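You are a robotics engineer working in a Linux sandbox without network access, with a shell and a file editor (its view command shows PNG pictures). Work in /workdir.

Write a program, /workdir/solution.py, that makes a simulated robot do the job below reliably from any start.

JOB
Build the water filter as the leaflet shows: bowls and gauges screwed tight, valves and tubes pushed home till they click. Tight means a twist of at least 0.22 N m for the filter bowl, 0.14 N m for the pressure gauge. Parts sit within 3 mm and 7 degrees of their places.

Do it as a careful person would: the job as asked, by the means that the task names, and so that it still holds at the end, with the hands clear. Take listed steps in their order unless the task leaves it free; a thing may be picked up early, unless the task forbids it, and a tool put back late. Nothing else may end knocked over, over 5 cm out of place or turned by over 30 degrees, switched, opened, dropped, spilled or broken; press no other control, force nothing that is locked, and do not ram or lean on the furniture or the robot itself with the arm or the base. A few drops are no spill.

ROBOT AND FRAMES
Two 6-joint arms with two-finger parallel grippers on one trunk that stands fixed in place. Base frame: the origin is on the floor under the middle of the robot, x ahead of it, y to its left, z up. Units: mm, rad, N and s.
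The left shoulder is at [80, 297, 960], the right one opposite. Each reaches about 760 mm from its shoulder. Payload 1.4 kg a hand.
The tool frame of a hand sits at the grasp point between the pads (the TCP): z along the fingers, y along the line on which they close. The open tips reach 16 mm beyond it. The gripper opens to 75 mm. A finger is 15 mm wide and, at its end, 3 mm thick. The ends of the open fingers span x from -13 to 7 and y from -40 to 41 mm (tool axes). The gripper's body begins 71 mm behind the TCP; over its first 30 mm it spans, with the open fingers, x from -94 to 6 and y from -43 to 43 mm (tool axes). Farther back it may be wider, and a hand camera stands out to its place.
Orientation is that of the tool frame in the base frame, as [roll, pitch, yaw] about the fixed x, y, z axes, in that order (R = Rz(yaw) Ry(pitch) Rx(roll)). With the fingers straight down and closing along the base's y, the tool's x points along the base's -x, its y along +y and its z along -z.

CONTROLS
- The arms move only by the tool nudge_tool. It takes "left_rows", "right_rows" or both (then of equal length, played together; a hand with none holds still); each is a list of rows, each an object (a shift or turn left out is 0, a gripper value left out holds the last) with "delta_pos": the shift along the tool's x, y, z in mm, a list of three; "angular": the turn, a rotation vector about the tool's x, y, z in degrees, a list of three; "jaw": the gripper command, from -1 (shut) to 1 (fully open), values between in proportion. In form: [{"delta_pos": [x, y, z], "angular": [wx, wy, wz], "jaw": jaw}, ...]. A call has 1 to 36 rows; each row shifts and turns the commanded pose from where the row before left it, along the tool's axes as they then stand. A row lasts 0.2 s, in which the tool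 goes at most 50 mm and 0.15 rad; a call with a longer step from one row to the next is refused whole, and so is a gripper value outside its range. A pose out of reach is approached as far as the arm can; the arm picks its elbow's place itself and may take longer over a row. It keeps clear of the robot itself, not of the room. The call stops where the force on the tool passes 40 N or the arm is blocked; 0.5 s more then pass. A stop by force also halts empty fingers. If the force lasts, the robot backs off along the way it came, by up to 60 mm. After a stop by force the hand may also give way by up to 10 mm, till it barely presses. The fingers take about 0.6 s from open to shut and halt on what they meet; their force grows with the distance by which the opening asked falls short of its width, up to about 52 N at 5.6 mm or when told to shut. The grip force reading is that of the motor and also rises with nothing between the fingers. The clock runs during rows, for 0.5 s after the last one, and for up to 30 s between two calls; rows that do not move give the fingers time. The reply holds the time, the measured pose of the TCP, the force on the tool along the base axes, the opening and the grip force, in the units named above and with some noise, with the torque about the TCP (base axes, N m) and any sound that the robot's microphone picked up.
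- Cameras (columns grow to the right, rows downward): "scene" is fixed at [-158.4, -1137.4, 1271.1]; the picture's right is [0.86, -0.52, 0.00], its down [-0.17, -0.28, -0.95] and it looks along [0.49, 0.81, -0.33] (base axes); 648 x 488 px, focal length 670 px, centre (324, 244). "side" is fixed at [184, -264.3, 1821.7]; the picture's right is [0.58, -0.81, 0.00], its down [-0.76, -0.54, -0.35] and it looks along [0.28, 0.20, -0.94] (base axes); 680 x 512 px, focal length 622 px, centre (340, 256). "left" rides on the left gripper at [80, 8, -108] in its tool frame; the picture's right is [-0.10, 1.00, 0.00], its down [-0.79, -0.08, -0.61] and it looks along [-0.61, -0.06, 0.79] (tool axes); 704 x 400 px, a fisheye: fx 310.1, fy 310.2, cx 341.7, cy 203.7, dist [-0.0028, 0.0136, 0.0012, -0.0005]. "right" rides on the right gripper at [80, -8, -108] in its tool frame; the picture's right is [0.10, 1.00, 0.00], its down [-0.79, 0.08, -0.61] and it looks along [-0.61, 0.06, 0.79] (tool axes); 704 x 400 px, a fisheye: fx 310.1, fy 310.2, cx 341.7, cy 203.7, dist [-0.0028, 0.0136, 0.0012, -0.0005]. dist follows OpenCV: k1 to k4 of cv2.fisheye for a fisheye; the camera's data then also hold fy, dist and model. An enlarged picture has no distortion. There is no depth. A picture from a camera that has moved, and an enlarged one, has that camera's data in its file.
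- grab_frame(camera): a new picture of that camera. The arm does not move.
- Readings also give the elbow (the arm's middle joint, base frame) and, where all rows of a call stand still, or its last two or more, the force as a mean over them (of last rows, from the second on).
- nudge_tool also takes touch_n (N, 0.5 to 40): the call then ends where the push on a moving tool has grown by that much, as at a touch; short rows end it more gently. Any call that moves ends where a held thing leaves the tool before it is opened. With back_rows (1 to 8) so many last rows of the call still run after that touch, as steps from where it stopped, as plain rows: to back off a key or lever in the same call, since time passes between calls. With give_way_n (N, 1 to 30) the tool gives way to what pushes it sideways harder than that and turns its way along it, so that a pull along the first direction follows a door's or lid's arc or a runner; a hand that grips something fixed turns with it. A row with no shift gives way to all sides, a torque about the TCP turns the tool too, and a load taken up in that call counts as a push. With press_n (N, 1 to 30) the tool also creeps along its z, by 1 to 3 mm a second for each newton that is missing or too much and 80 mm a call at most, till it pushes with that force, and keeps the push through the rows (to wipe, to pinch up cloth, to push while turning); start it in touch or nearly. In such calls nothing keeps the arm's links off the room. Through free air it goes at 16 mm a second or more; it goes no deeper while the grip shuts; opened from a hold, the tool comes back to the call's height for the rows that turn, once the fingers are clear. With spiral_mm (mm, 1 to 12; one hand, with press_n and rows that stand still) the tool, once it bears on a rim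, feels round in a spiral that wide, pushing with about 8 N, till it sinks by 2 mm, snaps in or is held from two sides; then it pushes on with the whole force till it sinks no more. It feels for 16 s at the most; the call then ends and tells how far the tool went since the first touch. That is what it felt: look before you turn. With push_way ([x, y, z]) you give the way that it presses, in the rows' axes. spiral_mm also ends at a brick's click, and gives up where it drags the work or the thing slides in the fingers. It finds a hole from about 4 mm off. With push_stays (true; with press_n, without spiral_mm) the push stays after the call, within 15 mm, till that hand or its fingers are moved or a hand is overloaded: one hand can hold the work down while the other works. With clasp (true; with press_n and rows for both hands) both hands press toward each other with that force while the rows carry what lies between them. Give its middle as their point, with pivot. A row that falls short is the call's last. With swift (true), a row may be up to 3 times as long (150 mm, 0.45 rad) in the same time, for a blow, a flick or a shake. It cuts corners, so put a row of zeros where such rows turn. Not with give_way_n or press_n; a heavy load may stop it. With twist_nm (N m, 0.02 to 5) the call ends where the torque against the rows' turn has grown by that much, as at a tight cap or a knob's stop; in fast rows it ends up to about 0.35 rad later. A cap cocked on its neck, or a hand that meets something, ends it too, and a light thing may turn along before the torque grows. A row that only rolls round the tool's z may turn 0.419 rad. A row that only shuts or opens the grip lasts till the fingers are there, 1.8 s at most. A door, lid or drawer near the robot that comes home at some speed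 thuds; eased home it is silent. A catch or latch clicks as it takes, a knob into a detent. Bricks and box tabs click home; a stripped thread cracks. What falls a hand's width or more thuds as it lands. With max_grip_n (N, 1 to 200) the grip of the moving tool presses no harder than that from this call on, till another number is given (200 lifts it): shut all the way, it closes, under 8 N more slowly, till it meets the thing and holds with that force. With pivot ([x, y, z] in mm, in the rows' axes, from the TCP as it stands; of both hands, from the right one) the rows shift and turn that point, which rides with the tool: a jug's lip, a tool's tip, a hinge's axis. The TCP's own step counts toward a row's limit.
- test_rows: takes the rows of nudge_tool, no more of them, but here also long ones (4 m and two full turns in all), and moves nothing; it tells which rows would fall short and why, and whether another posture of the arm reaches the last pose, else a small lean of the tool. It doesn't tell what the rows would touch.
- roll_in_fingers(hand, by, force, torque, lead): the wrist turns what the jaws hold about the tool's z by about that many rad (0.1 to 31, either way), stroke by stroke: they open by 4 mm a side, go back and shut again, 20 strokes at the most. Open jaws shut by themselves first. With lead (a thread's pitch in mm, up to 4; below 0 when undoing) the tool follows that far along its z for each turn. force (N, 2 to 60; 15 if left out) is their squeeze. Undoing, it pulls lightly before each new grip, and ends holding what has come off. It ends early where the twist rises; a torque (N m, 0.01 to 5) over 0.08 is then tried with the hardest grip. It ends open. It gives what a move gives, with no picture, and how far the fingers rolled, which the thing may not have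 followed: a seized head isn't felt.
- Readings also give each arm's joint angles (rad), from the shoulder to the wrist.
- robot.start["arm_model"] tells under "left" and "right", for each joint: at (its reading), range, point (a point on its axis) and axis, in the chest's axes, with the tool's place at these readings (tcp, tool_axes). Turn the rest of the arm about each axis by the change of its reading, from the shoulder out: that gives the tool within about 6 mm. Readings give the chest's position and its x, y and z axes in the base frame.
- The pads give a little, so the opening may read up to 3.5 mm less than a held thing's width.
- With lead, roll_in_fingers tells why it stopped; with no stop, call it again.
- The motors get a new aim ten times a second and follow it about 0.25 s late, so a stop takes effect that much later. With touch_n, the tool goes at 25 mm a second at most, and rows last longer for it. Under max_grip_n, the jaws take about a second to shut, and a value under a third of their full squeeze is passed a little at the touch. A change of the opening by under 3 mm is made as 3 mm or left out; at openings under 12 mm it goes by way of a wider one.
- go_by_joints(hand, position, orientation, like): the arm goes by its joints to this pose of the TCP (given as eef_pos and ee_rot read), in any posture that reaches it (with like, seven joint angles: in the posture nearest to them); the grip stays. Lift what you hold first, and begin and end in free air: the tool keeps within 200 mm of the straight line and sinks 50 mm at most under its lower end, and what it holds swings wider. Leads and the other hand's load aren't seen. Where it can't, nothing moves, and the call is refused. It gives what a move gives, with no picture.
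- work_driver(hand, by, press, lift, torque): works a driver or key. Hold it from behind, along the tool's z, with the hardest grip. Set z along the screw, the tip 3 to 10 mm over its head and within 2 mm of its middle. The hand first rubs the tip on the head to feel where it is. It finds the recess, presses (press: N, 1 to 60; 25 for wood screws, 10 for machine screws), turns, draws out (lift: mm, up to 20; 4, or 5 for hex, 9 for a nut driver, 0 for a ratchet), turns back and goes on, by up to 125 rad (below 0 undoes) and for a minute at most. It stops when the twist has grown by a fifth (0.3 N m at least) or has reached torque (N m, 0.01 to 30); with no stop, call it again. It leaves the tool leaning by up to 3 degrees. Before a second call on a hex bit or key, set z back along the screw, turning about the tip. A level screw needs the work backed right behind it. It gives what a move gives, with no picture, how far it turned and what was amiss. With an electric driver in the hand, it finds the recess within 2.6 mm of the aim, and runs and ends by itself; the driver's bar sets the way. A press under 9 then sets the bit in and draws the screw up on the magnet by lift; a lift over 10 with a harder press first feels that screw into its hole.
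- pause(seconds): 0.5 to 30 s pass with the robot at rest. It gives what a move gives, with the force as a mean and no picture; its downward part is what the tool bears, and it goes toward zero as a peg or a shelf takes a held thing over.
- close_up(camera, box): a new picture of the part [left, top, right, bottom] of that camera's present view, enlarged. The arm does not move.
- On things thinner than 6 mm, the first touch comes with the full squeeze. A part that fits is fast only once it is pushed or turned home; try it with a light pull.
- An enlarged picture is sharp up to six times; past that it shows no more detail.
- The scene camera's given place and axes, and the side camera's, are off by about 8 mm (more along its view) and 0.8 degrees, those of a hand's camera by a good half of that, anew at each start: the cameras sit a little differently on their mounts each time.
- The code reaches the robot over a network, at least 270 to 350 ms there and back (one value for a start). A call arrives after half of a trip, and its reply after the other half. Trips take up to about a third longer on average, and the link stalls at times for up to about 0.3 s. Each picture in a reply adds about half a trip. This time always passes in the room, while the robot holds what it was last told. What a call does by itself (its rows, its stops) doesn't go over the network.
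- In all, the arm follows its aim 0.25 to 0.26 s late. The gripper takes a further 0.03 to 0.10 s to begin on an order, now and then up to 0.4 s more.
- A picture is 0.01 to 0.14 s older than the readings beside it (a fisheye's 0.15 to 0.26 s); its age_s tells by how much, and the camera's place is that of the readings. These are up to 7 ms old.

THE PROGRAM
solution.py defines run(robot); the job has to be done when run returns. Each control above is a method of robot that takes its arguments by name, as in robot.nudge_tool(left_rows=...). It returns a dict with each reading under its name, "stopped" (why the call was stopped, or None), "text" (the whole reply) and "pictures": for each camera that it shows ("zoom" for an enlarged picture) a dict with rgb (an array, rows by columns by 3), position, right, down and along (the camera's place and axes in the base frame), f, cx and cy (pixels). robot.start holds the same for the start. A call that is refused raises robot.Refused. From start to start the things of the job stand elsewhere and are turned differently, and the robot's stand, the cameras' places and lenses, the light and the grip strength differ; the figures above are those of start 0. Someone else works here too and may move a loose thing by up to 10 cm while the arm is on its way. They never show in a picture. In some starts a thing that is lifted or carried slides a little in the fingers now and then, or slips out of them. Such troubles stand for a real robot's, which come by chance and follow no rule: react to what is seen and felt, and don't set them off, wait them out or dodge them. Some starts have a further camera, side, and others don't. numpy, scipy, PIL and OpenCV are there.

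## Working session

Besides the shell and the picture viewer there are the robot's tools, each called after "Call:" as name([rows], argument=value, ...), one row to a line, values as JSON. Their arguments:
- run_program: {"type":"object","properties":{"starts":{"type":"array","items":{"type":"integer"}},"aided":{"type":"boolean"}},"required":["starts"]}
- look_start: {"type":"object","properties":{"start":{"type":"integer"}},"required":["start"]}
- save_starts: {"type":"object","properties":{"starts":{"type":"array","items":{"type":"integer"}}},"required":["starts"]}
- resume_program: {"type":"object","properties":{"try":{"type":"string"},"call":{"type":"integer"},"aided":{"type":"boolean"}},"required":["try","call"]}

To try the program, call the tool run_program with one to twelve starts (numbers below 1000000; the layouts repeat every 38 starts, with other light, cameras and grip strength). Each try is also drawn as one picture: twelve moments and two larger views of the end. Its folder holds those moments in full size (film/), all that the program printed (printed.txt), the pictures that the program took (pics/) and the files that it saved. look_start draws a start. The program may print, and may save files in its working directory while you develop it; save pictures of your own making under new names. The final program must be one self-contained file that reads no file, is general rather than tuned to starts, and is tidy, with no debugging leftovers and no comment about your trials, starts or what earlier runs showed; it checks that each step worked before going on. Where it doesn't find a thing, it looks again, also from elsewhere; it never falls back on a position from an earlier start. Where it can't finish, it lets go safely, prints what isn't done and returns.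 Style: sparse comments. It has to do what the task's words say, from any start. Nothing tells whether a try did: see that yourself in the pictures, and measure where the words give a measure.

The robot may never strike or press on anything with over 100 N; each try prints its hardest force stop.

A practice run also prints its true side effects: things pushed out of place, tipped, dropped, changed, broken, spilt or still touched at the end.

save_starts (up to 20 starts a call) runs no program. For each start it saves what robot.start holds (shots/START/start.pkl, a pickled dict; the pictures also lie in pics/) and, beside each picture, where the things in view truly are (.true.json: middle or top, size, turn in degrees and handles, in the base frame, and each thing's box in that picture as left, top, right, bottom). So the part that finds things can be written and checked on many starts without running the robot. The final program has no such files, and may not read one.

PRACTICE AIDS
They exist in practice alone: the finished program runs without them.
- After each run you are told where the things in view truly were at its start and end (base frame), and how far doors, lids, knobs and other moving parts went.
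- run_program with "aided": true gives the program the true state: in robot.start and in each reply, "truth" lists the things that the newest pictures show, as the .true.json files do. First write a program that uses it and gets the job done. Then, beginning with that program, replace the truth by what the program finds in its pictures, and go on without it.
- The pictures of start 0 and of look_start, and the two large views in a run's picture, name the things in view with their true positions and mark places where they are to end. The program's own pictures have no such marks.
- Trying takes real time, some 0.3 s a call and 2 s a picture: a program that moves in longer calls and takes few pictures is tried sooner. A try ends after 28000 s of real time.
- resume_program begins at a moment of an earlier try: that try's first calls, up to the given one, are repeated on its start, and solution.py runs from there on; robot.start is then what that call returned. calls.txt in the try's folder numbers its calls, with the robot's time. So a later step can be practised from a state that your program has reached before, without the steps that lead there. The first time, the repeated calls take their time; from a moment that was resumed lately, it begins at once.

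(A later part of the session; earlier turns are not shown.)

```bash
cd /workdir/dev; cat p0_base.py p1_vision.py; cat hooks.py
```

```text
"""Builds the water filter: gaskets, cartridges, bowls, gauges, valves, tubes. Units are mm, rad and N."""
import collections
import contextlib
import copy
import functools
import itertools

import cv2
import numpy as np
from scipy.spatial import ConvexHull
from scipy.spatial.transform import Rotation

DEG = np.pi / 180
X, Y, Z = np.eye(3)
BENCH_X, BENCH_Y = (-255, 295), (-550, 550)


class Trouble(Exception):
    """A step did not work out; the caller looks again and retries."""


# ---------------------------------------------------------------- poses

def unit(v):
    v = np.asarray(v, float)
    return v / np.maximum(np.linalg.norm(v, axis=-1, keepdims=True), 1e-12)


def norm(v):
    return np.linalg.norm(v, axis=-1)


def wrap(a):
    return (a + np.pi) % (2 * np.pi) - np.pi


def shift(x=0.0, y=0.0, z=0.0):
    p = np.stack(np.broadcast_arrays(x, y, z), -1)
    T = np.tile(np.eye(4), p.shape[:-1] + (1, 1))
    T[..., :3, 3] = p
    return T


def turn(axis, a):
    a = np.asarray(a, float)
    i, j = (axis + 1) % 3, (axis + 2) % 3
    T = np.tile(np.eye(4), a.shape + (1, 1))
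    T[..., i, i] = T[..., j, j] = np.cos(a)
    T[..., j, i], T[..., i, j] = np.sin(a), -np.sin(a)
    return T


def rx(a):
    return turn(0, a)


def ry(a):
    return turn(1, a)


def rz(a):
    return turn(2, a)


def inv(T):
    return np.linalg.inv(T)


def apply(T, p):
    return np.asarray(p, float) @ np.swapaxes(T[..., :3, :3], -1, -2) + (T[:3, 3] if T.ndim == 2 else T[..., None, :3, 3])


def motion(d, pivot=(0, 0, 0)):
    """The pose change of a shift d[:3] and a rotation vector d[3:] about the pivot."""
    T = np.tile(np.eye(4), d.shape[:-1] + (1, 1))
    T[..., :3, :3] = Rotation.from_rotvec(d[..., 3:]).as_matrix()
    T[..., :3, 3] = d[..., :3] + pivot - T[..., :3, :3] @ pivot
    return T


def between(A, B):
    """Shift and rotation vector, in outer axes, that take pose A to pose B."""
    turned = Rotation.from_matrix(B[..., :3, :3] @ np.swapaxes(A[..., :3, :3], -1, -2))
    return np.concatenate([B[..., :3, 3] - A[..., :3, 3], turned.as_rotvec()], -1)


def moved(T, d):
    return motion(np.asarray(d, float), T[:3, 3]) @ T


def spread(mm, deg, axes=None):
    """Covariance of a pose change, from standard deviations along the given axes."""
    S = np.diag(np.r_[np.broadcast_to(mm, 3), np.broadcast_to(deg, 3) * DEG] ** 2.0)
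    if axes is None:
        return S
    B = np.kron(np.eye(2), axes[:3, :3])
    return B @ S @ B.T


def grid(*axes):
    return [a.ravel() for a in np.meshgrid(*axes, indexing='ij')]


# ---------------------------------------------------------------- shapes

# log(red / green), log(blue / green), log(brightness)
PAINT = {k: np.array(v) for k, v in dict(
    white=(0, 0, 5.25), steel=(0, 0.02, 4.6), grey=(-0.01, 0.04, 4.9), dark=(0, 0, 3.5), bench=(0.2, -0.23, 4.55),
    wood=(0.16, -0.27, 4.9), blue=(-0.25, 0.45, 4.15), azure=(-0.42, 0.6, 4.35), red=(1.05, -0.15, 4.1),
    rubber=(0.82, -0.17, 4.4), green=(-0.66, -0.48, 3.9), copper=(0.53, -0.57, 4.25), brass=(0.2, -0.61, 4.6),
    glass=(-0.04, 0.08, 4.35), case=(0.12, -0.19, 4.2), nut=(0.36, -0.95, 3.9),
    paper=(0.03, -0.04, 4.8), any=(0.08, -0.09, 4.6)).items()}
WEIGHT, SHADE, FAINT = np.array([1, 1, 0.25], np.float32), (0.1, -0.05), 0.2


class Rod:
    """A cylinder or ring along z; seen tells how plainly its edges show."""

    def __init__(self, r, z0, z1, paint, at=(0, 0), bore=0.0, seen=1):
        self.r, self.z0, self.z1, self.bore, self.seen = r, z0, z1, bore, seen
        self.at, self.paint = np.array([*at, 0.0]), PAINT[paint]
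        self.middle, self.radius = self.at + Z * (z0 + z1) / 2, np.hypot(r, (z1 - z0) / 2)

    def hit(self, eye, rays):
        o = eye - self.at
        a = rays[:, 0] ** 2 + rays[:, 1] ** 2 + 1e-12
        mid = -(rays[:, :2] @ o[:2]) / a
        miss = o[:2] @ o[:2] - a * mid ** 2
        half = np.sqrt(np.maximum(self.r ** 2 - miss, 0) / a)
        ends = (np.array([[self.z0], [self.z1]]) - o[2]) / (rays[:, 2] + 1e-12)
        near, far = np.maximum(mid - half, ends.min(0)), np.minimum(mid + half, ends.max(0))
        if self.bore:
            half = np.sqrt(np.maximum(self.bore ** 2 - miss, 0) / a)
            near = np.where(abs(near - mid) < half, mid + half, near)
        return np.where((near < far) & (near > 0), near, np.inf)

    def outline(self, eye, step):
        """Points on edges that may show, with their tangents and outward directions."""
        parts = []
        for r, side in ((self.r, 1), (self.bore, -1)):
            if r:
                a = np.linspace(0, 2 * np.pi, int(np.clip(6.3 * r / step, 16, 72)), endpoint=False)
                out = np.c_[np.cos(a), np.sin(a), 0 * a]
                parts += [np.c_[self.at + r * out + z * Z, np.cross(Z, out), side * out] for z in (self.z0, self.z1)]
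        o, length = eye - self.at, self.z1 - self.z0
        if norm(o[:2]) > self.r and length > 3:
            n = int(np.clip(length / step, 4, 30))
            z = self.z0 + (np.arange(n)[:, None] + 0.5) / n * length
            for side in (1, -1):
                a = np.arctan2(o[1], o[0]) + side * np.arccos(self.r / norm(o[:2]))
                out = np.array([np.cos(a), np.sin(a), 0])
                parts.append(np.c_[self.at + self.r * out + z * Z, np.tile(np.r_[Z, out], (n, 1))])
        return np.vstack(parts)

    def gap(self, p):
        a = np.hypot(p[..., 0] - self.at[0], p[..., 1] - self.at[1]) - self.r
        b = np.maximum(self.z0 - p[..., 2], p[..., 2] - self.z1)
        return np.hypot(np.maximum(a, 0), np.maximum(b, 0)) + np.minimum(np.maximum(a, b), 0)


class Block:
    """A convex solid given by its corners."""

    def __init__(self, corners, paint, seen=1):
        c = self.corners = np.array(corners, float)
        hull = ConvexHull(c)
        self.planes = np.unique(hull.equations.round(5), axis=0)
        self.paint, self.seen, self.edges = PAINT[paint], seen, []
        self.middle = c.mean(0)
        self.radius = norm(c - self.middle).max()
        for i, others in enumerate(hull.neighbors):
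            for k, j in enumerate(others):
                m, n = hull.equations[[i, j], :3]
                if i < j and m @ n < 0.9999:
                    self.edges.append((*c[np.delete(hull.simplices[i], k)], m, n))

    def hit(self, eye, rays):
        rate = rays @ self.planes[:, :3].T + 1e-12
        t = -(self.planes @ np.r_[eye, 1]) / rate
        near, far = np.where(rate < 0, t, -np.inf).max(1), np.where(rate > 0, t, np.inf).min(1)
        return np.where((near < far) & (near > 0), near, np.inf)

    def outline(self, eye, step):
        parts = [np.zeros((0, 9))]
        for a, b, m, n in self.edges:
            if ((eye - a) @ m) * ((eye - a) @ n) < 0:
                k = int(np.clip(norm(b - a) / step, 2, 40))
                u = (np.arange(k)[:, None] + 0.5) / k
                parts.append(np.c_[a + u * (b - a), np.tile(np.r_[unit(b - a), m + n], (k, 1))])
        return np.vstack(parts)

    def gap(self, p):
        return (p @ self.planes[:, :3].T + self.planes[:, 3]).max(-1)


def box(x, y, z, paint, seen=1):
    return Block(list(itertools.product(x, y, z)), paint, seen)


class Body:
    """Solids that share one pose; the hull is what must not be touched."""

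    def __init__(self, solids, T=None, hull=None):
        self.solids, self.T, self.hull = solids, T, hull or solids
        self.middle = np.mean([s.middle for s in self.hull], 0)
        self.radius = max(norm(s.middle - self.middle) + s.radius for s in self.hull)

    def at(self, T):
        return Body(self.solids, T, self.hull)

    @property
    def centre(self):
        return apply(self.T, self.middle)

    def gap(self, points):
        p = apply(inv(self.T), points)
        return np.min([s.gap(p) for s in self.hull], 0)


def cast(eye, rays, bodies, ground='bench'):
    """Distance and paint of what each ray meets first, and whether it passes through glass."""
    depth = np.where(rays[:, 2] < 0, (-5 - eye[2]) / np.minimum(rays[:, 2], -1e-6), 1e6)
    end = eye + rays * depth[:, None]
    inside = (end[:, :1] > BENCH_X[0]) & (end[:, :1] < BENCH_X[1]) & (abs(end[:, 1:2]) < BENCH_Y[1])
    paint, glass, depth = np.where(inside, PAINT[ground], PAINT['any']), np.full(len(rays), np.inf), depth + 30
    for body in bodies:
        v = body.centre - eye
        some = np.flatnonzero(v @ v - (rays @ v) ** 2 < body.radius ** 2)
        if len(some):
            o, d = apply(inv(body.T), eye), rays[some] @ body.T[:3, :3]
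            for solid in body.solids:
                t = solid.hit(o, d)
                if solid.paint is PAINT['glass']:
                    glass[some] = np.minimum(glass[some], t)
                else:
                    nearer = t < depth[some]
                    depth[some[nearer]], paint[some[nearer]] = t[nearer], solid.paint
    return depth, paint, glass < depth


# ---------------------------------------------------------------- seeing

def tint(rgb):
    v = np.log(rgb + np.float32(8))
    return np.stack([v[..., 0] - v[..., 1], v[..., 2] - v[..., 1], (v[..., 0] + v[..., 1] + v[..., 2]) / 3], -1)


def sample(image, uv):
    uv = np.ascontiguousarray(uv, np.float32)
    return cv2.remap(image, uv, None, cv2.INTER_LINEAR, borderMode=cv2.BORDER_REPLICATE)


def hue_miss(seen, paint):
    """Squared distance of tints from a paint, whose colour may fade in the shade."""
    a, b = (seen[..., k] - paint[..., k] for k in (0, 1))
    u, v = (SHADE[k] - paint[..., k] for k in (0, 1))
    fade = np.clip((a * u + b * v) / (u * u + v * v), 0, np.clip(paint[..., 2] - seen[..., 2], 0, 0.65))
    return (a - fade * u) ** 2 + (b - fade * v) ** 2


def likeness(inner, outer, paint, behind):
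    """How well (0 to 1) the tints on both sides of an edge fit the expected ones."""
    want, got = ((paint - behind) * WEIGHT).astype(np.float32), (inner - outer) * WEIGHT
    along = np.einsum('...i,...i->...', got, want)
    size = np.sqrt(np.einsum('...i,...i->...', got, got)) + 1e-6
    full, slack = norm(want), (0.14 + 0.3 * norm(paint[..., :2])) ** 2
    # between like paints any step will do
    way = np.where(full < FAINT, 0.7, np.clip(along / (full * size + 1e-9), 0, 1))
    return way * np.minimum(size / (0.55 * np.maximum(full, 0.06)), 1) * np.exp(-hue_miss(inner, paint) / (2 * slack))


def closeness(seen, paint):
    """How well (0 to 1) tints suit a paint."""
    slack = 0.09 + 0.25 * norm(paint[..., :2])
    return np.exp(-hue_miss(seen, paint) / (2 * slack ** 2) - (seen[..., 2] - paint[..., 2]) ** 2 / 0.9).astype(np.float32)


class Fit:
    """A pose change about a pivot, the share and number of edge points that agree, and its information."""

    def __init__(self, step=np.zeros(6), share=0.0, count=0, info=np.zeros((6, 6)), pull=np.zeros(6)):
        self.step, self.share, self.count, self.info, self.pull = step, share, count, info, pull
        self.strain = step @ (pull - info @ step)


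class View:
    """An undistorted picture and the pose of its camera."""

    def __init__(self, picture, T, balance=1.0, ground='bench'):
        self.ground, self.contrast = ground, FAINT
        self.f, self.centre, self.T = picture['f'], np.array([picture['cx'], picture['cy']]), T
        self.rgb, self.balance = cv2.GaussianBlur(picture['rgb'].astype(np.float32), (0, 0), 0.8), 1.0
        self.size = np.array(self.rgb.shape[1::-1])
        self.recolour(balance)

    def recolour(self, gains):
        self.rgb, self.balance = self.rgb * np.float32(gains), self.balance * gains
        self.tint = tint(self.rgb)

    def pixel(self, points):
        p = apply(inv(self.T), points)
        return self.centre + self.f * p[..., :2] / np.maximum(p[..., 2:], 1.0)

    def shows(self, uv, border=4):
        return np.all((uv > border) & (uv < self.size - 1 - border), -1)

    def rays(self, uv):
        d = (np.asarray(uv, float) - self.centre) / self.f
        return unit(np.concatenate([d, np.ones_like(d[..., :1])], -1) @ self.T[:3, :3].T)

    def on_level(self, uv, z):
        d = self.rays(uv)
        return self.T[:3, 3] + d * (z - self.T[2, 3]) / np.minimum(d[..., 2:], -1e-3)

    def edges(self, bodies, others, spacing=6):
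        """The bodies' visible edges: points, outward directions, their paint and the paint behind."""
        eye, rows = self.T[:3, 3], [np.zeros((0, 13))]
        for body in bodies:
            o, R = apply(inv(body.T), eye), body.T[:3, :3]
            for solid in body.solids:
                if solid.seen:
                    e = solid.outline(o, spacing * norm(o - solid.middle) / self.f)
                    rows.append(np.c_[apply(body.T, e[:, :3]), e[:, 3:6] @ R.T, e[:, 6:] @ R.T,
                                      np.tile([*solid.paint, solid.seen], (len(e), 1))])
        rows = np.vstack(rows)
        points, tangent, out, paint, seen = np.split(rows[self.shows(self.pixel(rows[:, :3]))], [3, 6, 9, 12], 1)
        far = norm(points - eye)
        side = unit(np.cross(points - eye, tangent))
        side *= np.sign(np.sum(side * out, 1))[:, None]
        beside = points + side * np.maximum(0.5, 1.5 * far / self.f)[:, None]
        rays = unit(np.vstack([beside, points - 0.002 * side]) - eye)
        depth, behind, veiled = cast(eye, rays, [*bodies, *others], self.ground)
        depth, behind, veiled = depth.reshape(2, -1), behind[:len(points)], veiled.reshape(2, -1, 1)
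        behind = np.where(veiled[0], 0.3 * behind + 0.7 * PAINT['glass'], behind)
        keep = (depth[0] > far - 4) & (depth[1] > far - 3) & ~veiled[1, :, 0] & (norm((paint - behind) * WEIGHT * seen) > self.contrast)
        return points[keep], side[keep], paint[keep], behind[keep]

    def flow(self, points, pivot):
        """Pixel motion of points for small pose changes about the pivot."""
        R = self.T[:3, :3]
        p = (points - self.T[:3, 3]) @ R
        A = (R.T[:2] - p[:, :2, None] / p[:, 2, None, None] * R.T[2]) * (self.f / p[:, 2, None, None])
        return np.concatenate([A, np.cross((points - pivot)[:, None], A)], 2)

    def match(self, uv, normal, paint, behind, width):
        inner, outer = sample(self.tint, uv - width * normal), sample(self.tint, uv + width * normal)
        return likeness(inner, outer, paint, behind) * self.shows(uv, 1)

    def search(self, bodies, others, pivot, prior):
        """A coarse pose change, found by sampling the prior and narrowing down."""
        points, side, paint, behind = self.edges(bodies, others)
        if len(points) < 10:
            return np.zeros(6)
        rng = np.random.default_rng(0)
        some = rng.permutation(len(points))[:160]
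        points, side, paint, behind = points[some], side[some], paint[some], behind[some]
        uv, J = self.pixel(points), self.flow(points, pivot)
        normal = unit(self.pixel(points + 0.1 * side) - uv)
        root = np.linalg.cholesky(prior + 1e-12 * np.eye(6))
        reach = np.sqrt(np.mean(np.sum((J @ root) ** 2, 2)))
        best, scale, count = np.zeros((1, 6)), 1.2, 2500
< truncated lines 362-366 >
...* scale, 2.5, 10)).mean(1)
            score -= 0.002 * np.sum(np.linalg.solve(root, tries.T) ** 2, 0)
            best, scale, count = tries[np.argsort(-score)[:12]], scale * 0.55, 600
            if reach * scale < 1.5:
                return best[0]

    def offsets(self, points, side, paint, behind, reach):
        """How far (pixels, outward) the picture's edges lie from the expected ones, and how alike they are."""
        uv = self.pixel(points)
        normal = unit(self.pixel(points + 0.1 * side) - uv)
        s = np.arange(-reach - 4, reach + 4.1)
        line, along = uv[:, None] + s[:, None] * normal[:, None], normal[:, None, ::-1] * [1, -1]
        rgb = sum(sample(self.rgb, line + k * along) for k in (-1, 0, 1)) / 3
        t = tint(rgb)
        like = likeness(t[:, 1:-7], t[:, 7:-1], paint[:, None], behind[:, None])
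        slope = rgb[:, 2:] - rgb[:, :-2]
        sharp = norm((t[:, 5:-3] - t[:, 3:-5]) * WEIGHT)
        k = np.argmax(like ** 2 * np.sqrt(sharp) * np.exp(-0.5 * (s[4:-4] / reach) ** 2), 1)
        i = np.arange(len(k))
        near = k[:, None] + np.arange(7)
        rise = np.einsum('nkc,nc->nk', slope[i[:, None], near], rgb[i, k + 7] - rgb[i, k + 1])
        rise = np.maximum(rise - 0.35 * rise.max(1, keepdims=True), 0) + 1e-9
        return np.sum(rise * s[near + 1], 1) / rise.sum(1), like[i, k], normal

    def agreement(self, body, others):
        """How many of the body's edge points should show, and how many do."""
        edges = self.edges([body], others, 3)
        if len(edges[0]) == 0:
            return 0, 0.0
        off, like, _ = self.offsets(*edges, 4)
        return len(off), np.sum(np.minimum(2 * like, 1) * np.exp(-off ** 2 / 6))

    def cover(self, body, others):
        """What share of the body is in view, and how well the colours there suit it."""
        eye, u = self.T[:3, 3], np.linspace(-1, 1, 44)
        ahead = unit(body.centre - eye)
        side = unit(np.cross(ahead, self.T[:3, 1]))
        points = body.centre + body.radius * np.c_[*grid(u, u)] @ [side, np.cross(ahead, side)]
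        rays, uv = unit(points - eye), self.pixel(points)
        (own, paint, glass), bare = cast(eye, rays, [body]), cast(eye, rays, [])[0]
        depth, _, veiled = cast(eye, rays, others)
        whole = (own < bare) & ~glass
        shown = whole & (own < depth + 3) & ~veiled & self.shows(uv)
        if shown.sum() < 10:
            return 0.0, 0.0
        return shown.sum() / whole.sum(), np.minimum(1.5 * closeness(sample(self.tint, uv[None, shown])[0], paint[shown]), 1).mean()

    def unexplained(self, bodies):
        """Where (0 to 1) the picture shows something else than these bodies."""
        seen = self.tint[2::4, 2::4]
        v, u = grid(*(2 + 4.0 * np.arange(n) for n in seen.shape[:2]))
        eye, rays = self.T[:3, 3], self.rays(np.c_[u, v])
        depth, paint, _ = cast(eye, rays, bodies)
        known = (depth < cast(eye, rays, [])[0]) * np.minimum(2 * closeness(seen.reshape(-1, 3), paint), 1)
        return cv2.resize(1 - cv2.dilate(known.reshape(seen.shape[:2]), np.ones((3, 3))), tuple(self.size))

    def fit(self, bodies, others, pivot, prior):
        """The common pose change that lays the bodies' edges onto the picture's."""
        d = self.search(bodies, others, pivot, prior)
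        stiff = inv(prior + 1e-12 * np.eye(6))
        for reach in (9, 6, 4, 3):
            change = motion(d, pivot)
            points, side, paint, behind = self.edges([b.at(change @ b.T) for b in bodies], others)
            if len(points) < 10:
                return Fit()
            off, like, normal = self.offsets(points, side, paint, behind, reach)
            J = np.einsum('ni,nij->nj', normal, self.flow(points, pivot + d[:3]))
            step, swell = np.zeros(6), 0.0
            for soft in np.maximum(reach * np.array([0.6, 0.4, 0.25, 0.2]), 0.7):
                w = (like > 0.25) * like / (1 + ((off - J @ step - swell) / soft) ** 2) ** 2 / 2.0
                # all edges may also seem a little swollen or shrunk
                share = w / (w.sum() + 1 / 0.3 ** 2)
                A = w[:, None] * J - np.outer(share, w @ J)
                step = np.linalg.solve(A.T @ J + stiff, A.T @ off - stiff @ d)
                swell = share @ (off - J @ step)
            d = d + step
        good = (abs(off - J @ step - swell) < 1.3 + 0.2 * self.f / norm(points - self.T[:3, 3])) & (like > 0.35)
        return Fit(d, good.mean(), int(good.sum()), A.T @ J, (A.T @ J + stiff) @ d)


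import dv, os, time, pickle, functools
from dv import *
class S: out=None; n=0; calls=0; t0=time.time(); sim=0; truth=None; M=None; pic=None; fits=[]; quiet=False; lastview=None; bench=None
def say(*a): print(f'[{S.calls:4d} {time.time()-S.t0:5.0f}s]',*a,flush=True,file=S.out)
def d6(d): return (np.asarray(d)/[1,1,1,DEG,DEG,DEG]).round(1)
S.known=[]; S.active=None
def watch():
    if S.M is None or S.bench is None: return
    p=S.active; here=None
    if p is not None:
        a=next((a for a in S.bench.arms if a.load and a.load[0] is p),None)
        here=apply(a.T@a.load[1] if a else p.T if p.T is not None else p.home,p.middle)
    for t in S.truth:
        c=np.array(t['centre'])-S.M
        old=min((k for k in S.known if k[0]==t['name']),key=lambda k:norm(k[1]-c),default=None)
        if old is not None and norm(old[1]-c)>30: old=None
        if here is not None and p.kind.name in t['name'] and norm(c-here)<35:
            S.known=[k for k in S.known if k is not old]; continue
        if old is None: S.known.append([t['name'],c,t['yaw'],t.get('tilt',0)]); continue
        dy=(t['yaw']-old[2]+180)%360-180
        if norm(old[1]-c)>1.9 or abs(dy)>1.5 or abs(t.get('tilt',0)-old[3])>2:
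            say('   NUDGED',t['name'],old[1],'by',c-old[1],'yaw',dy,'tilt',t.get('tilt')); old[1:]=c,t['yaw'],t.get('tilt',0)
class Spy:
    def __init__(s,robot):
        S.out=open('log.txt','a'); s.r=robot; s.start=robot.start; s.Refused=robot.Refused; os.makedirs('rec',exist_ok=True); s.took(robot.start)
    def took(s,r):
        if 'truth' in r:
            S.truth=r['truth']
            g=[t['centre'] for t in r['truth'] if 'gasket' in t['name']]
            if S.M is None and len(g)==3: S.M=np.mean(g,0)*[1,1,0]+[150,0,740]
            watch()
    def __getattr__(s,name):
        def call(**kw):
            r=getattr(s.r,name)(**kw); S.calls+=1; s.took(r)
            if r.get('stopped'): say('   STOP',name,str(r['stopped'])[:200])
            snd=[l for l in r.get('text','').splitlines() if l and not l.startswith(('left','right','time','chest')) and name!='close_up']
            if snd: say('   TEXT',snd,{k:v for k,v in r.items() if not k.startswith(('left','right','time','chest','text','pictures','truth','stopped'))})
            S.last=r
            if name=='close_up': S.pic=r['pictures']['zoom']
            return r
        return call
def flush():
    if S.lastview is None: return
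    v,meta=S.lastview; S.lastview=None
    meta['fits']=S.fits; S.fits=[]; meta['T1']=v.T; meta['balance']=v.balance
    pickle.dump(meta,open(f'rec/{meta["n"]:04d}.pkl','wb'))
def hook(cls,name):
    def deco(f):
        old=getattr(cls,name); setattr(cls,name,lambda *a,**k: f(old,*a,**k)); return f
    return deco
@hook(Arm,'look')
def _(old,arm,*a,**k):
    flush(); v=old(arm,*a,**k); p=S.pic
    S.lastview=v,dict(n=S.calls,pic={k:x for k,x in p.items() if k!='rgb'},jpg=cv2.imencode('.jpg',p['rgb'][:,:,::-1],[cv2.IMWRITE_JPEG_QUALITY,96,cv2.IMWRITE_JPEG_SAMPLING_FACTOR,cv2.IMWRITE_JPEG_SAMPLING_FACTOR_444])[1],
        T0=v.T,hand=arm.name,tool=arm.T,gap=arm.gap,truth=S.truth,M=S.M,q=arm.q,x=arm.x,P=arm.P,parts=[(q.kind.name,q.T,q.fitted) for q in S.bench.parts] if S.bench else None)
    return v
@hook(View,'fit')
def _(old,v,bodies,others,pivot,prior,*a,**k):
    F=old(v,bodies,others,pivot,prior,*a,**k)
    P,s,pa,pb=v.edges([b.at(motion(F.step,pivot)@b.T) for b in bodies],others)
    name=next((k.name for k in KINDS if k.solids is bodies[0].solids),'manifold' if bodies[0].solids is MANIFOLD.solids else 'other')
    if len(P):
        off,like,n=v.offsets(P,s,pa,pb,3); S.fits.append((name,F.share,F.count,v.pixel(P).astype(np.float32),(abs(off)<1.3+v.f/1500)&(like>0.35)))
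    if not S.quiet: say(f'      fit {name} share {F.share:.2f} n {F.count} step',d6(F.step),'sd',d6(np.sqrt(np.diag(prior))),f'f {v.f:.0f}')
    return F
KINDS=[GASKET,BOWL,GAUGE,*CARTRIDGES,*VALVES,*TUBES]
def compare(part):
    if S.truth is None or S.M is None or part.T is None: return ''
    c=apply(part.T,[0,0,part.kind.height/2]); ts=[t for t in S.truth if part.kind.name in t['name']]
    if not ts: return 'no truth'
    t=min(ts,key=lambda t:norm(np.array(t['centre'])-S.M-c))
    return f"err {(c-(np.array(t['centre'])-S.M)).round(1)} yaw {np.arctan2(part.T[1,2],part.T[0,2])/DEG:.0f}/{t['yaw']} tilt {np.arccos(np.clip(part.T[2,2],-1,1))/DEG:.1f}/{t['tilt']}"
@hook(Bench,'see')
def _(old,b,arm,view,part,*a,**k):
    r=old(b,arm,view,part,*a,**k); say('   see',part.kind.name,r,(part.centre.round(1),compare(part)) if r else ''); return r
@hook(Bench,'__init__')
def _(old,b,*a): old(b,*a); S.bench=b
@hook(Bench,'route')
def _(old,b,*a):
    t=time.time(); r=old(b,*a)
    if time.time()-t>0.5 or len(r)>1: say('   route',len(r),f'{time.time()-t:.1f}s')
    return r
def state(arm): return ' '.join(f'{n} {(arm.x[s]/([1,1,1,DEG,DEG,DEG] if n in("base","mount") else DEG)).round(2)}' for n,s in dict(base=BASE,off=OFFSET,sag=SAG,lash=LASH,mount=MOUNT).items())
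import io
REG=[*KINDS,*[k.solids for k in KINDS],*[k.hull for k in KINDS],MANIFOLD,LEAFLET.solids,LEAFLET.hull,RACK.solids,HOLDER.solids]
def save(b):
    class P(pickle.Pickler):
        def persistent_id(s,o):
            if isinstance(o,Spy): return -1
            return next((i for i,r in enumerate(REG) if r is o),None) if isinstance(o,(list,Body)) else None
    for a in b.arms: a.reply={k:v for k,v in a.reply.items() if k!='pictures'}
    with open(f'state{S.calls:04d}.pkl','wb') as f: P(f).dump((b,S.calls,S.M))
def restore(path,robot=None):
    class U(pickle.Unpickler):
        def persistent_load(s,i): return robot if i==-1 else REG[i]
    b,S.calls,S.M=U(open(path,'rb')).load(); S.bench=b
    for p in b.parts:
        Body.__init__(p,p.kind.solids,p.T,p.kind.hull)
        if not hasattr(p,'home'): p.home=p.kind.rests[0]
    if not hasattr(b,'surveyed'):
        b.surveyed=True; b.steps=steps()
        for a in b.arms: a.clicks=0
        for st in b.steps:
            for s in st: s.part=next((p for p in b.parts if p.fitted and p.kind is s.kind and norm(p.T[:3,3]-s.T[:3,3])<9),None)
    return b

def resume(robot,run):
    spy=Spy(robot); b=restore(run if run.endswith('.pkl') else sorted(glob.glob(f'/workdir/runs/{run}*/state*.pkl'))[-1],spy)
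    b.__class__=globals().get('Job',Hands); return b
def rel(arm):
    r=arm.reply; n=arm.name
    return f"F {np.round(r[n+'_contact_force'],1)} M {np.round(r[n+'_torque'],2)} gap {r[n+'_finger_gap']:.1f} grip {r[n+'_grasp_force']:.1f}"
def held(arm):
    p,G=arm.load; T=arm.T@G; q=Part(p.kind); q.T=T
    return f'held at {T[:3,3].round(1)} lean {(T[:2,2]/DEG).round(1)} '+compare(q)
def snap(arm,points):
    v=arm.look(points); return v

@hook(Arm,'grip')
def _(old,arm,*a,**k):
    r=old(arm,*a,**k); say('   grip',rel(arm)); return r
@hook(Arm,'settle')
def _(old,arm,goal,tol=1.0,point=(0,0,0),*a,**k):
    n=S.calls; r=old(arm,goal,tol,point,*a,**k)
    if S.calls>n and not S.quiet: say(f'      settle {S.calls-n} calls tol {tol} left',d6(between(arm.T@shift(*point),goal@shift(*point))))
    return r
@hook(Hands,'see_held')
def _(old,b,arm,*a,**k):
    r=old(b,arm,*a,**k); say('   see_held',r,held(arm)); return r

def truth_of(b,arm,part):
    if S.truth is None: return ''
    c=part.centre if part.T is not None else apply(arm.T@arm.load[1],part.middle)
    ts=[t for t in S.truth if part.kind.name in t['name']]
    if not ts: return 'no truth'
    t=min(ts,key=lambda t:norm(np.array(t['centre'])-S.M-c)); return f"TRUE {np.array(t['centre'])-S.M} yaw {t['yaw']} tilt {t['tilt']}"

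def old_state(b):
    for a in b.arms: a.x[2]+=1.0
    for p in b.parts:
        if p.T is not None: p.T=shift(z=1.0)@p.T
@hook(Planner,'plan')
def _(old,p,seat):
    t=time.time(); m=old(p,seat); k=p.kind
    say(f'plan {k.name} at {p.part.centre.round()} c{m.cost:.1f} {m.arm.name} h{k.levels[m.grip]:.0f} t{k.tilts[m.grip]/DEG:.0f} {m.take*15}>{m.put*15}','seat' if m.last else f'rest {m.goal[:3,3].round()} {m.goal[2,2]:.0f}',f'{time.time()-t:.1f}s'); return m
@hook(Arm,'hover')
def _(old,arm,point,goal,tol):
    n=S.calls; r=old(arm,point,goal,tol); d=apply(arm.T,point)-goal
    if tol<1 or S.calls-n>4: say(f'   hover {S.calls-n} calls tol {tol} left',d.round(1),f'el {arm.q[2]:.2f}')
    return r
@hook(Hands,'lower')
def _(old,b,arm,goal,h,*a):
    r=old(b,arm,goal,h,*a); say(f'   lower to {h:.1f} got',(b.held(arm)[:3,3]-goal[:3,3]).round(1),rel(arm)); return r
@hook(Arm,'twist')
def _(old,arm,*a):
    r=old(arm,*a); say(f'   twist {r:.2f}',rel(arm)); return r
@hook(Job,'check')
def _(old,b,arm,seat,part):
    r=old(b,arm,seat,part); q=Part(part.kind); q.T=seat.T
    say('check',part.kind.name,r,None if part.T is None else d6(between(seat.T,part.T)),truth_of(b,arm,q),'want',apply(seat.T,[0,0,part.kind.height/2])); return r
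@hook(Job,'fill')
def _(old,b,seat):
    try: return old(b,seat)
    finally: save(b)
def feet(name):
    return [(np.round(np.array(t['centre'][:2])-S.M[:2]).tolist(),t['foot_top_z'][0]-740,t['yaw'],t['tilt']) for t in S.truth if name in t['name'] and t['foot_top_z'][0]>760 and np.hypot(*(np.array(t['centre'][:2])-S.M[:2]))<200]

@hook(Job,'push')
def _(old,b,arm,f):
    r=old(b,arm,f); say('   push',f,'z %.1f'%b.held(arm)[2,3],rel(arm)); return r
@hook(Job,'attempt')
def _(old,b,work,*a):
    def w(*a):
        try: return work(*a)
        except Exception as t: say('TROUBLE',type(t).__name__,t); raise
    r=old(b,w,*a)
    if not r: save(b)
    return r
@hook(Job,'find_furniture')
def _(old,b):
    old(b); b.surveyed=True; say('surveyed; lost',[p.kind.name for p in b.lost()]); save(b)
@hook(Hands,'put_down')
def _(old,b,arm,T):
    p=arm.load[0]; old(b,arm,T); say('put',p.kind.name,p.centre.round(1)); save(b)
@hook(Job,'enter')
def _(old,b,arm,seat,goal):
    n=S.calls; save(b); old(b,arm,seat,goal); say('entered',seat.kind.name,S.calls-n,'calls')
def carry_on(b):
    try:
        for step in b.steps:
            for _, seat in itertools.product(range(5), step):
                if not seat.part: b.attempt(b.fill, seat)
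            if not all(seat.part for seat in step): break
        b.attempt(b.park); say('LEFT',[s.kind.name for st in b.steps for s in st if not s.part])
    finally: flush()
def whole(robot):
    S.quiet=True
    try: dv.run(Spy(robot)); say('LEFT',[s.kind.name for st in S.bench.steps for s in st if not s.part])
    finally: flush()

@hook(Hands,'take')
def _(old,b,arm,part,*a):
    S.active=part; return old(b,arm,part,*a)
```

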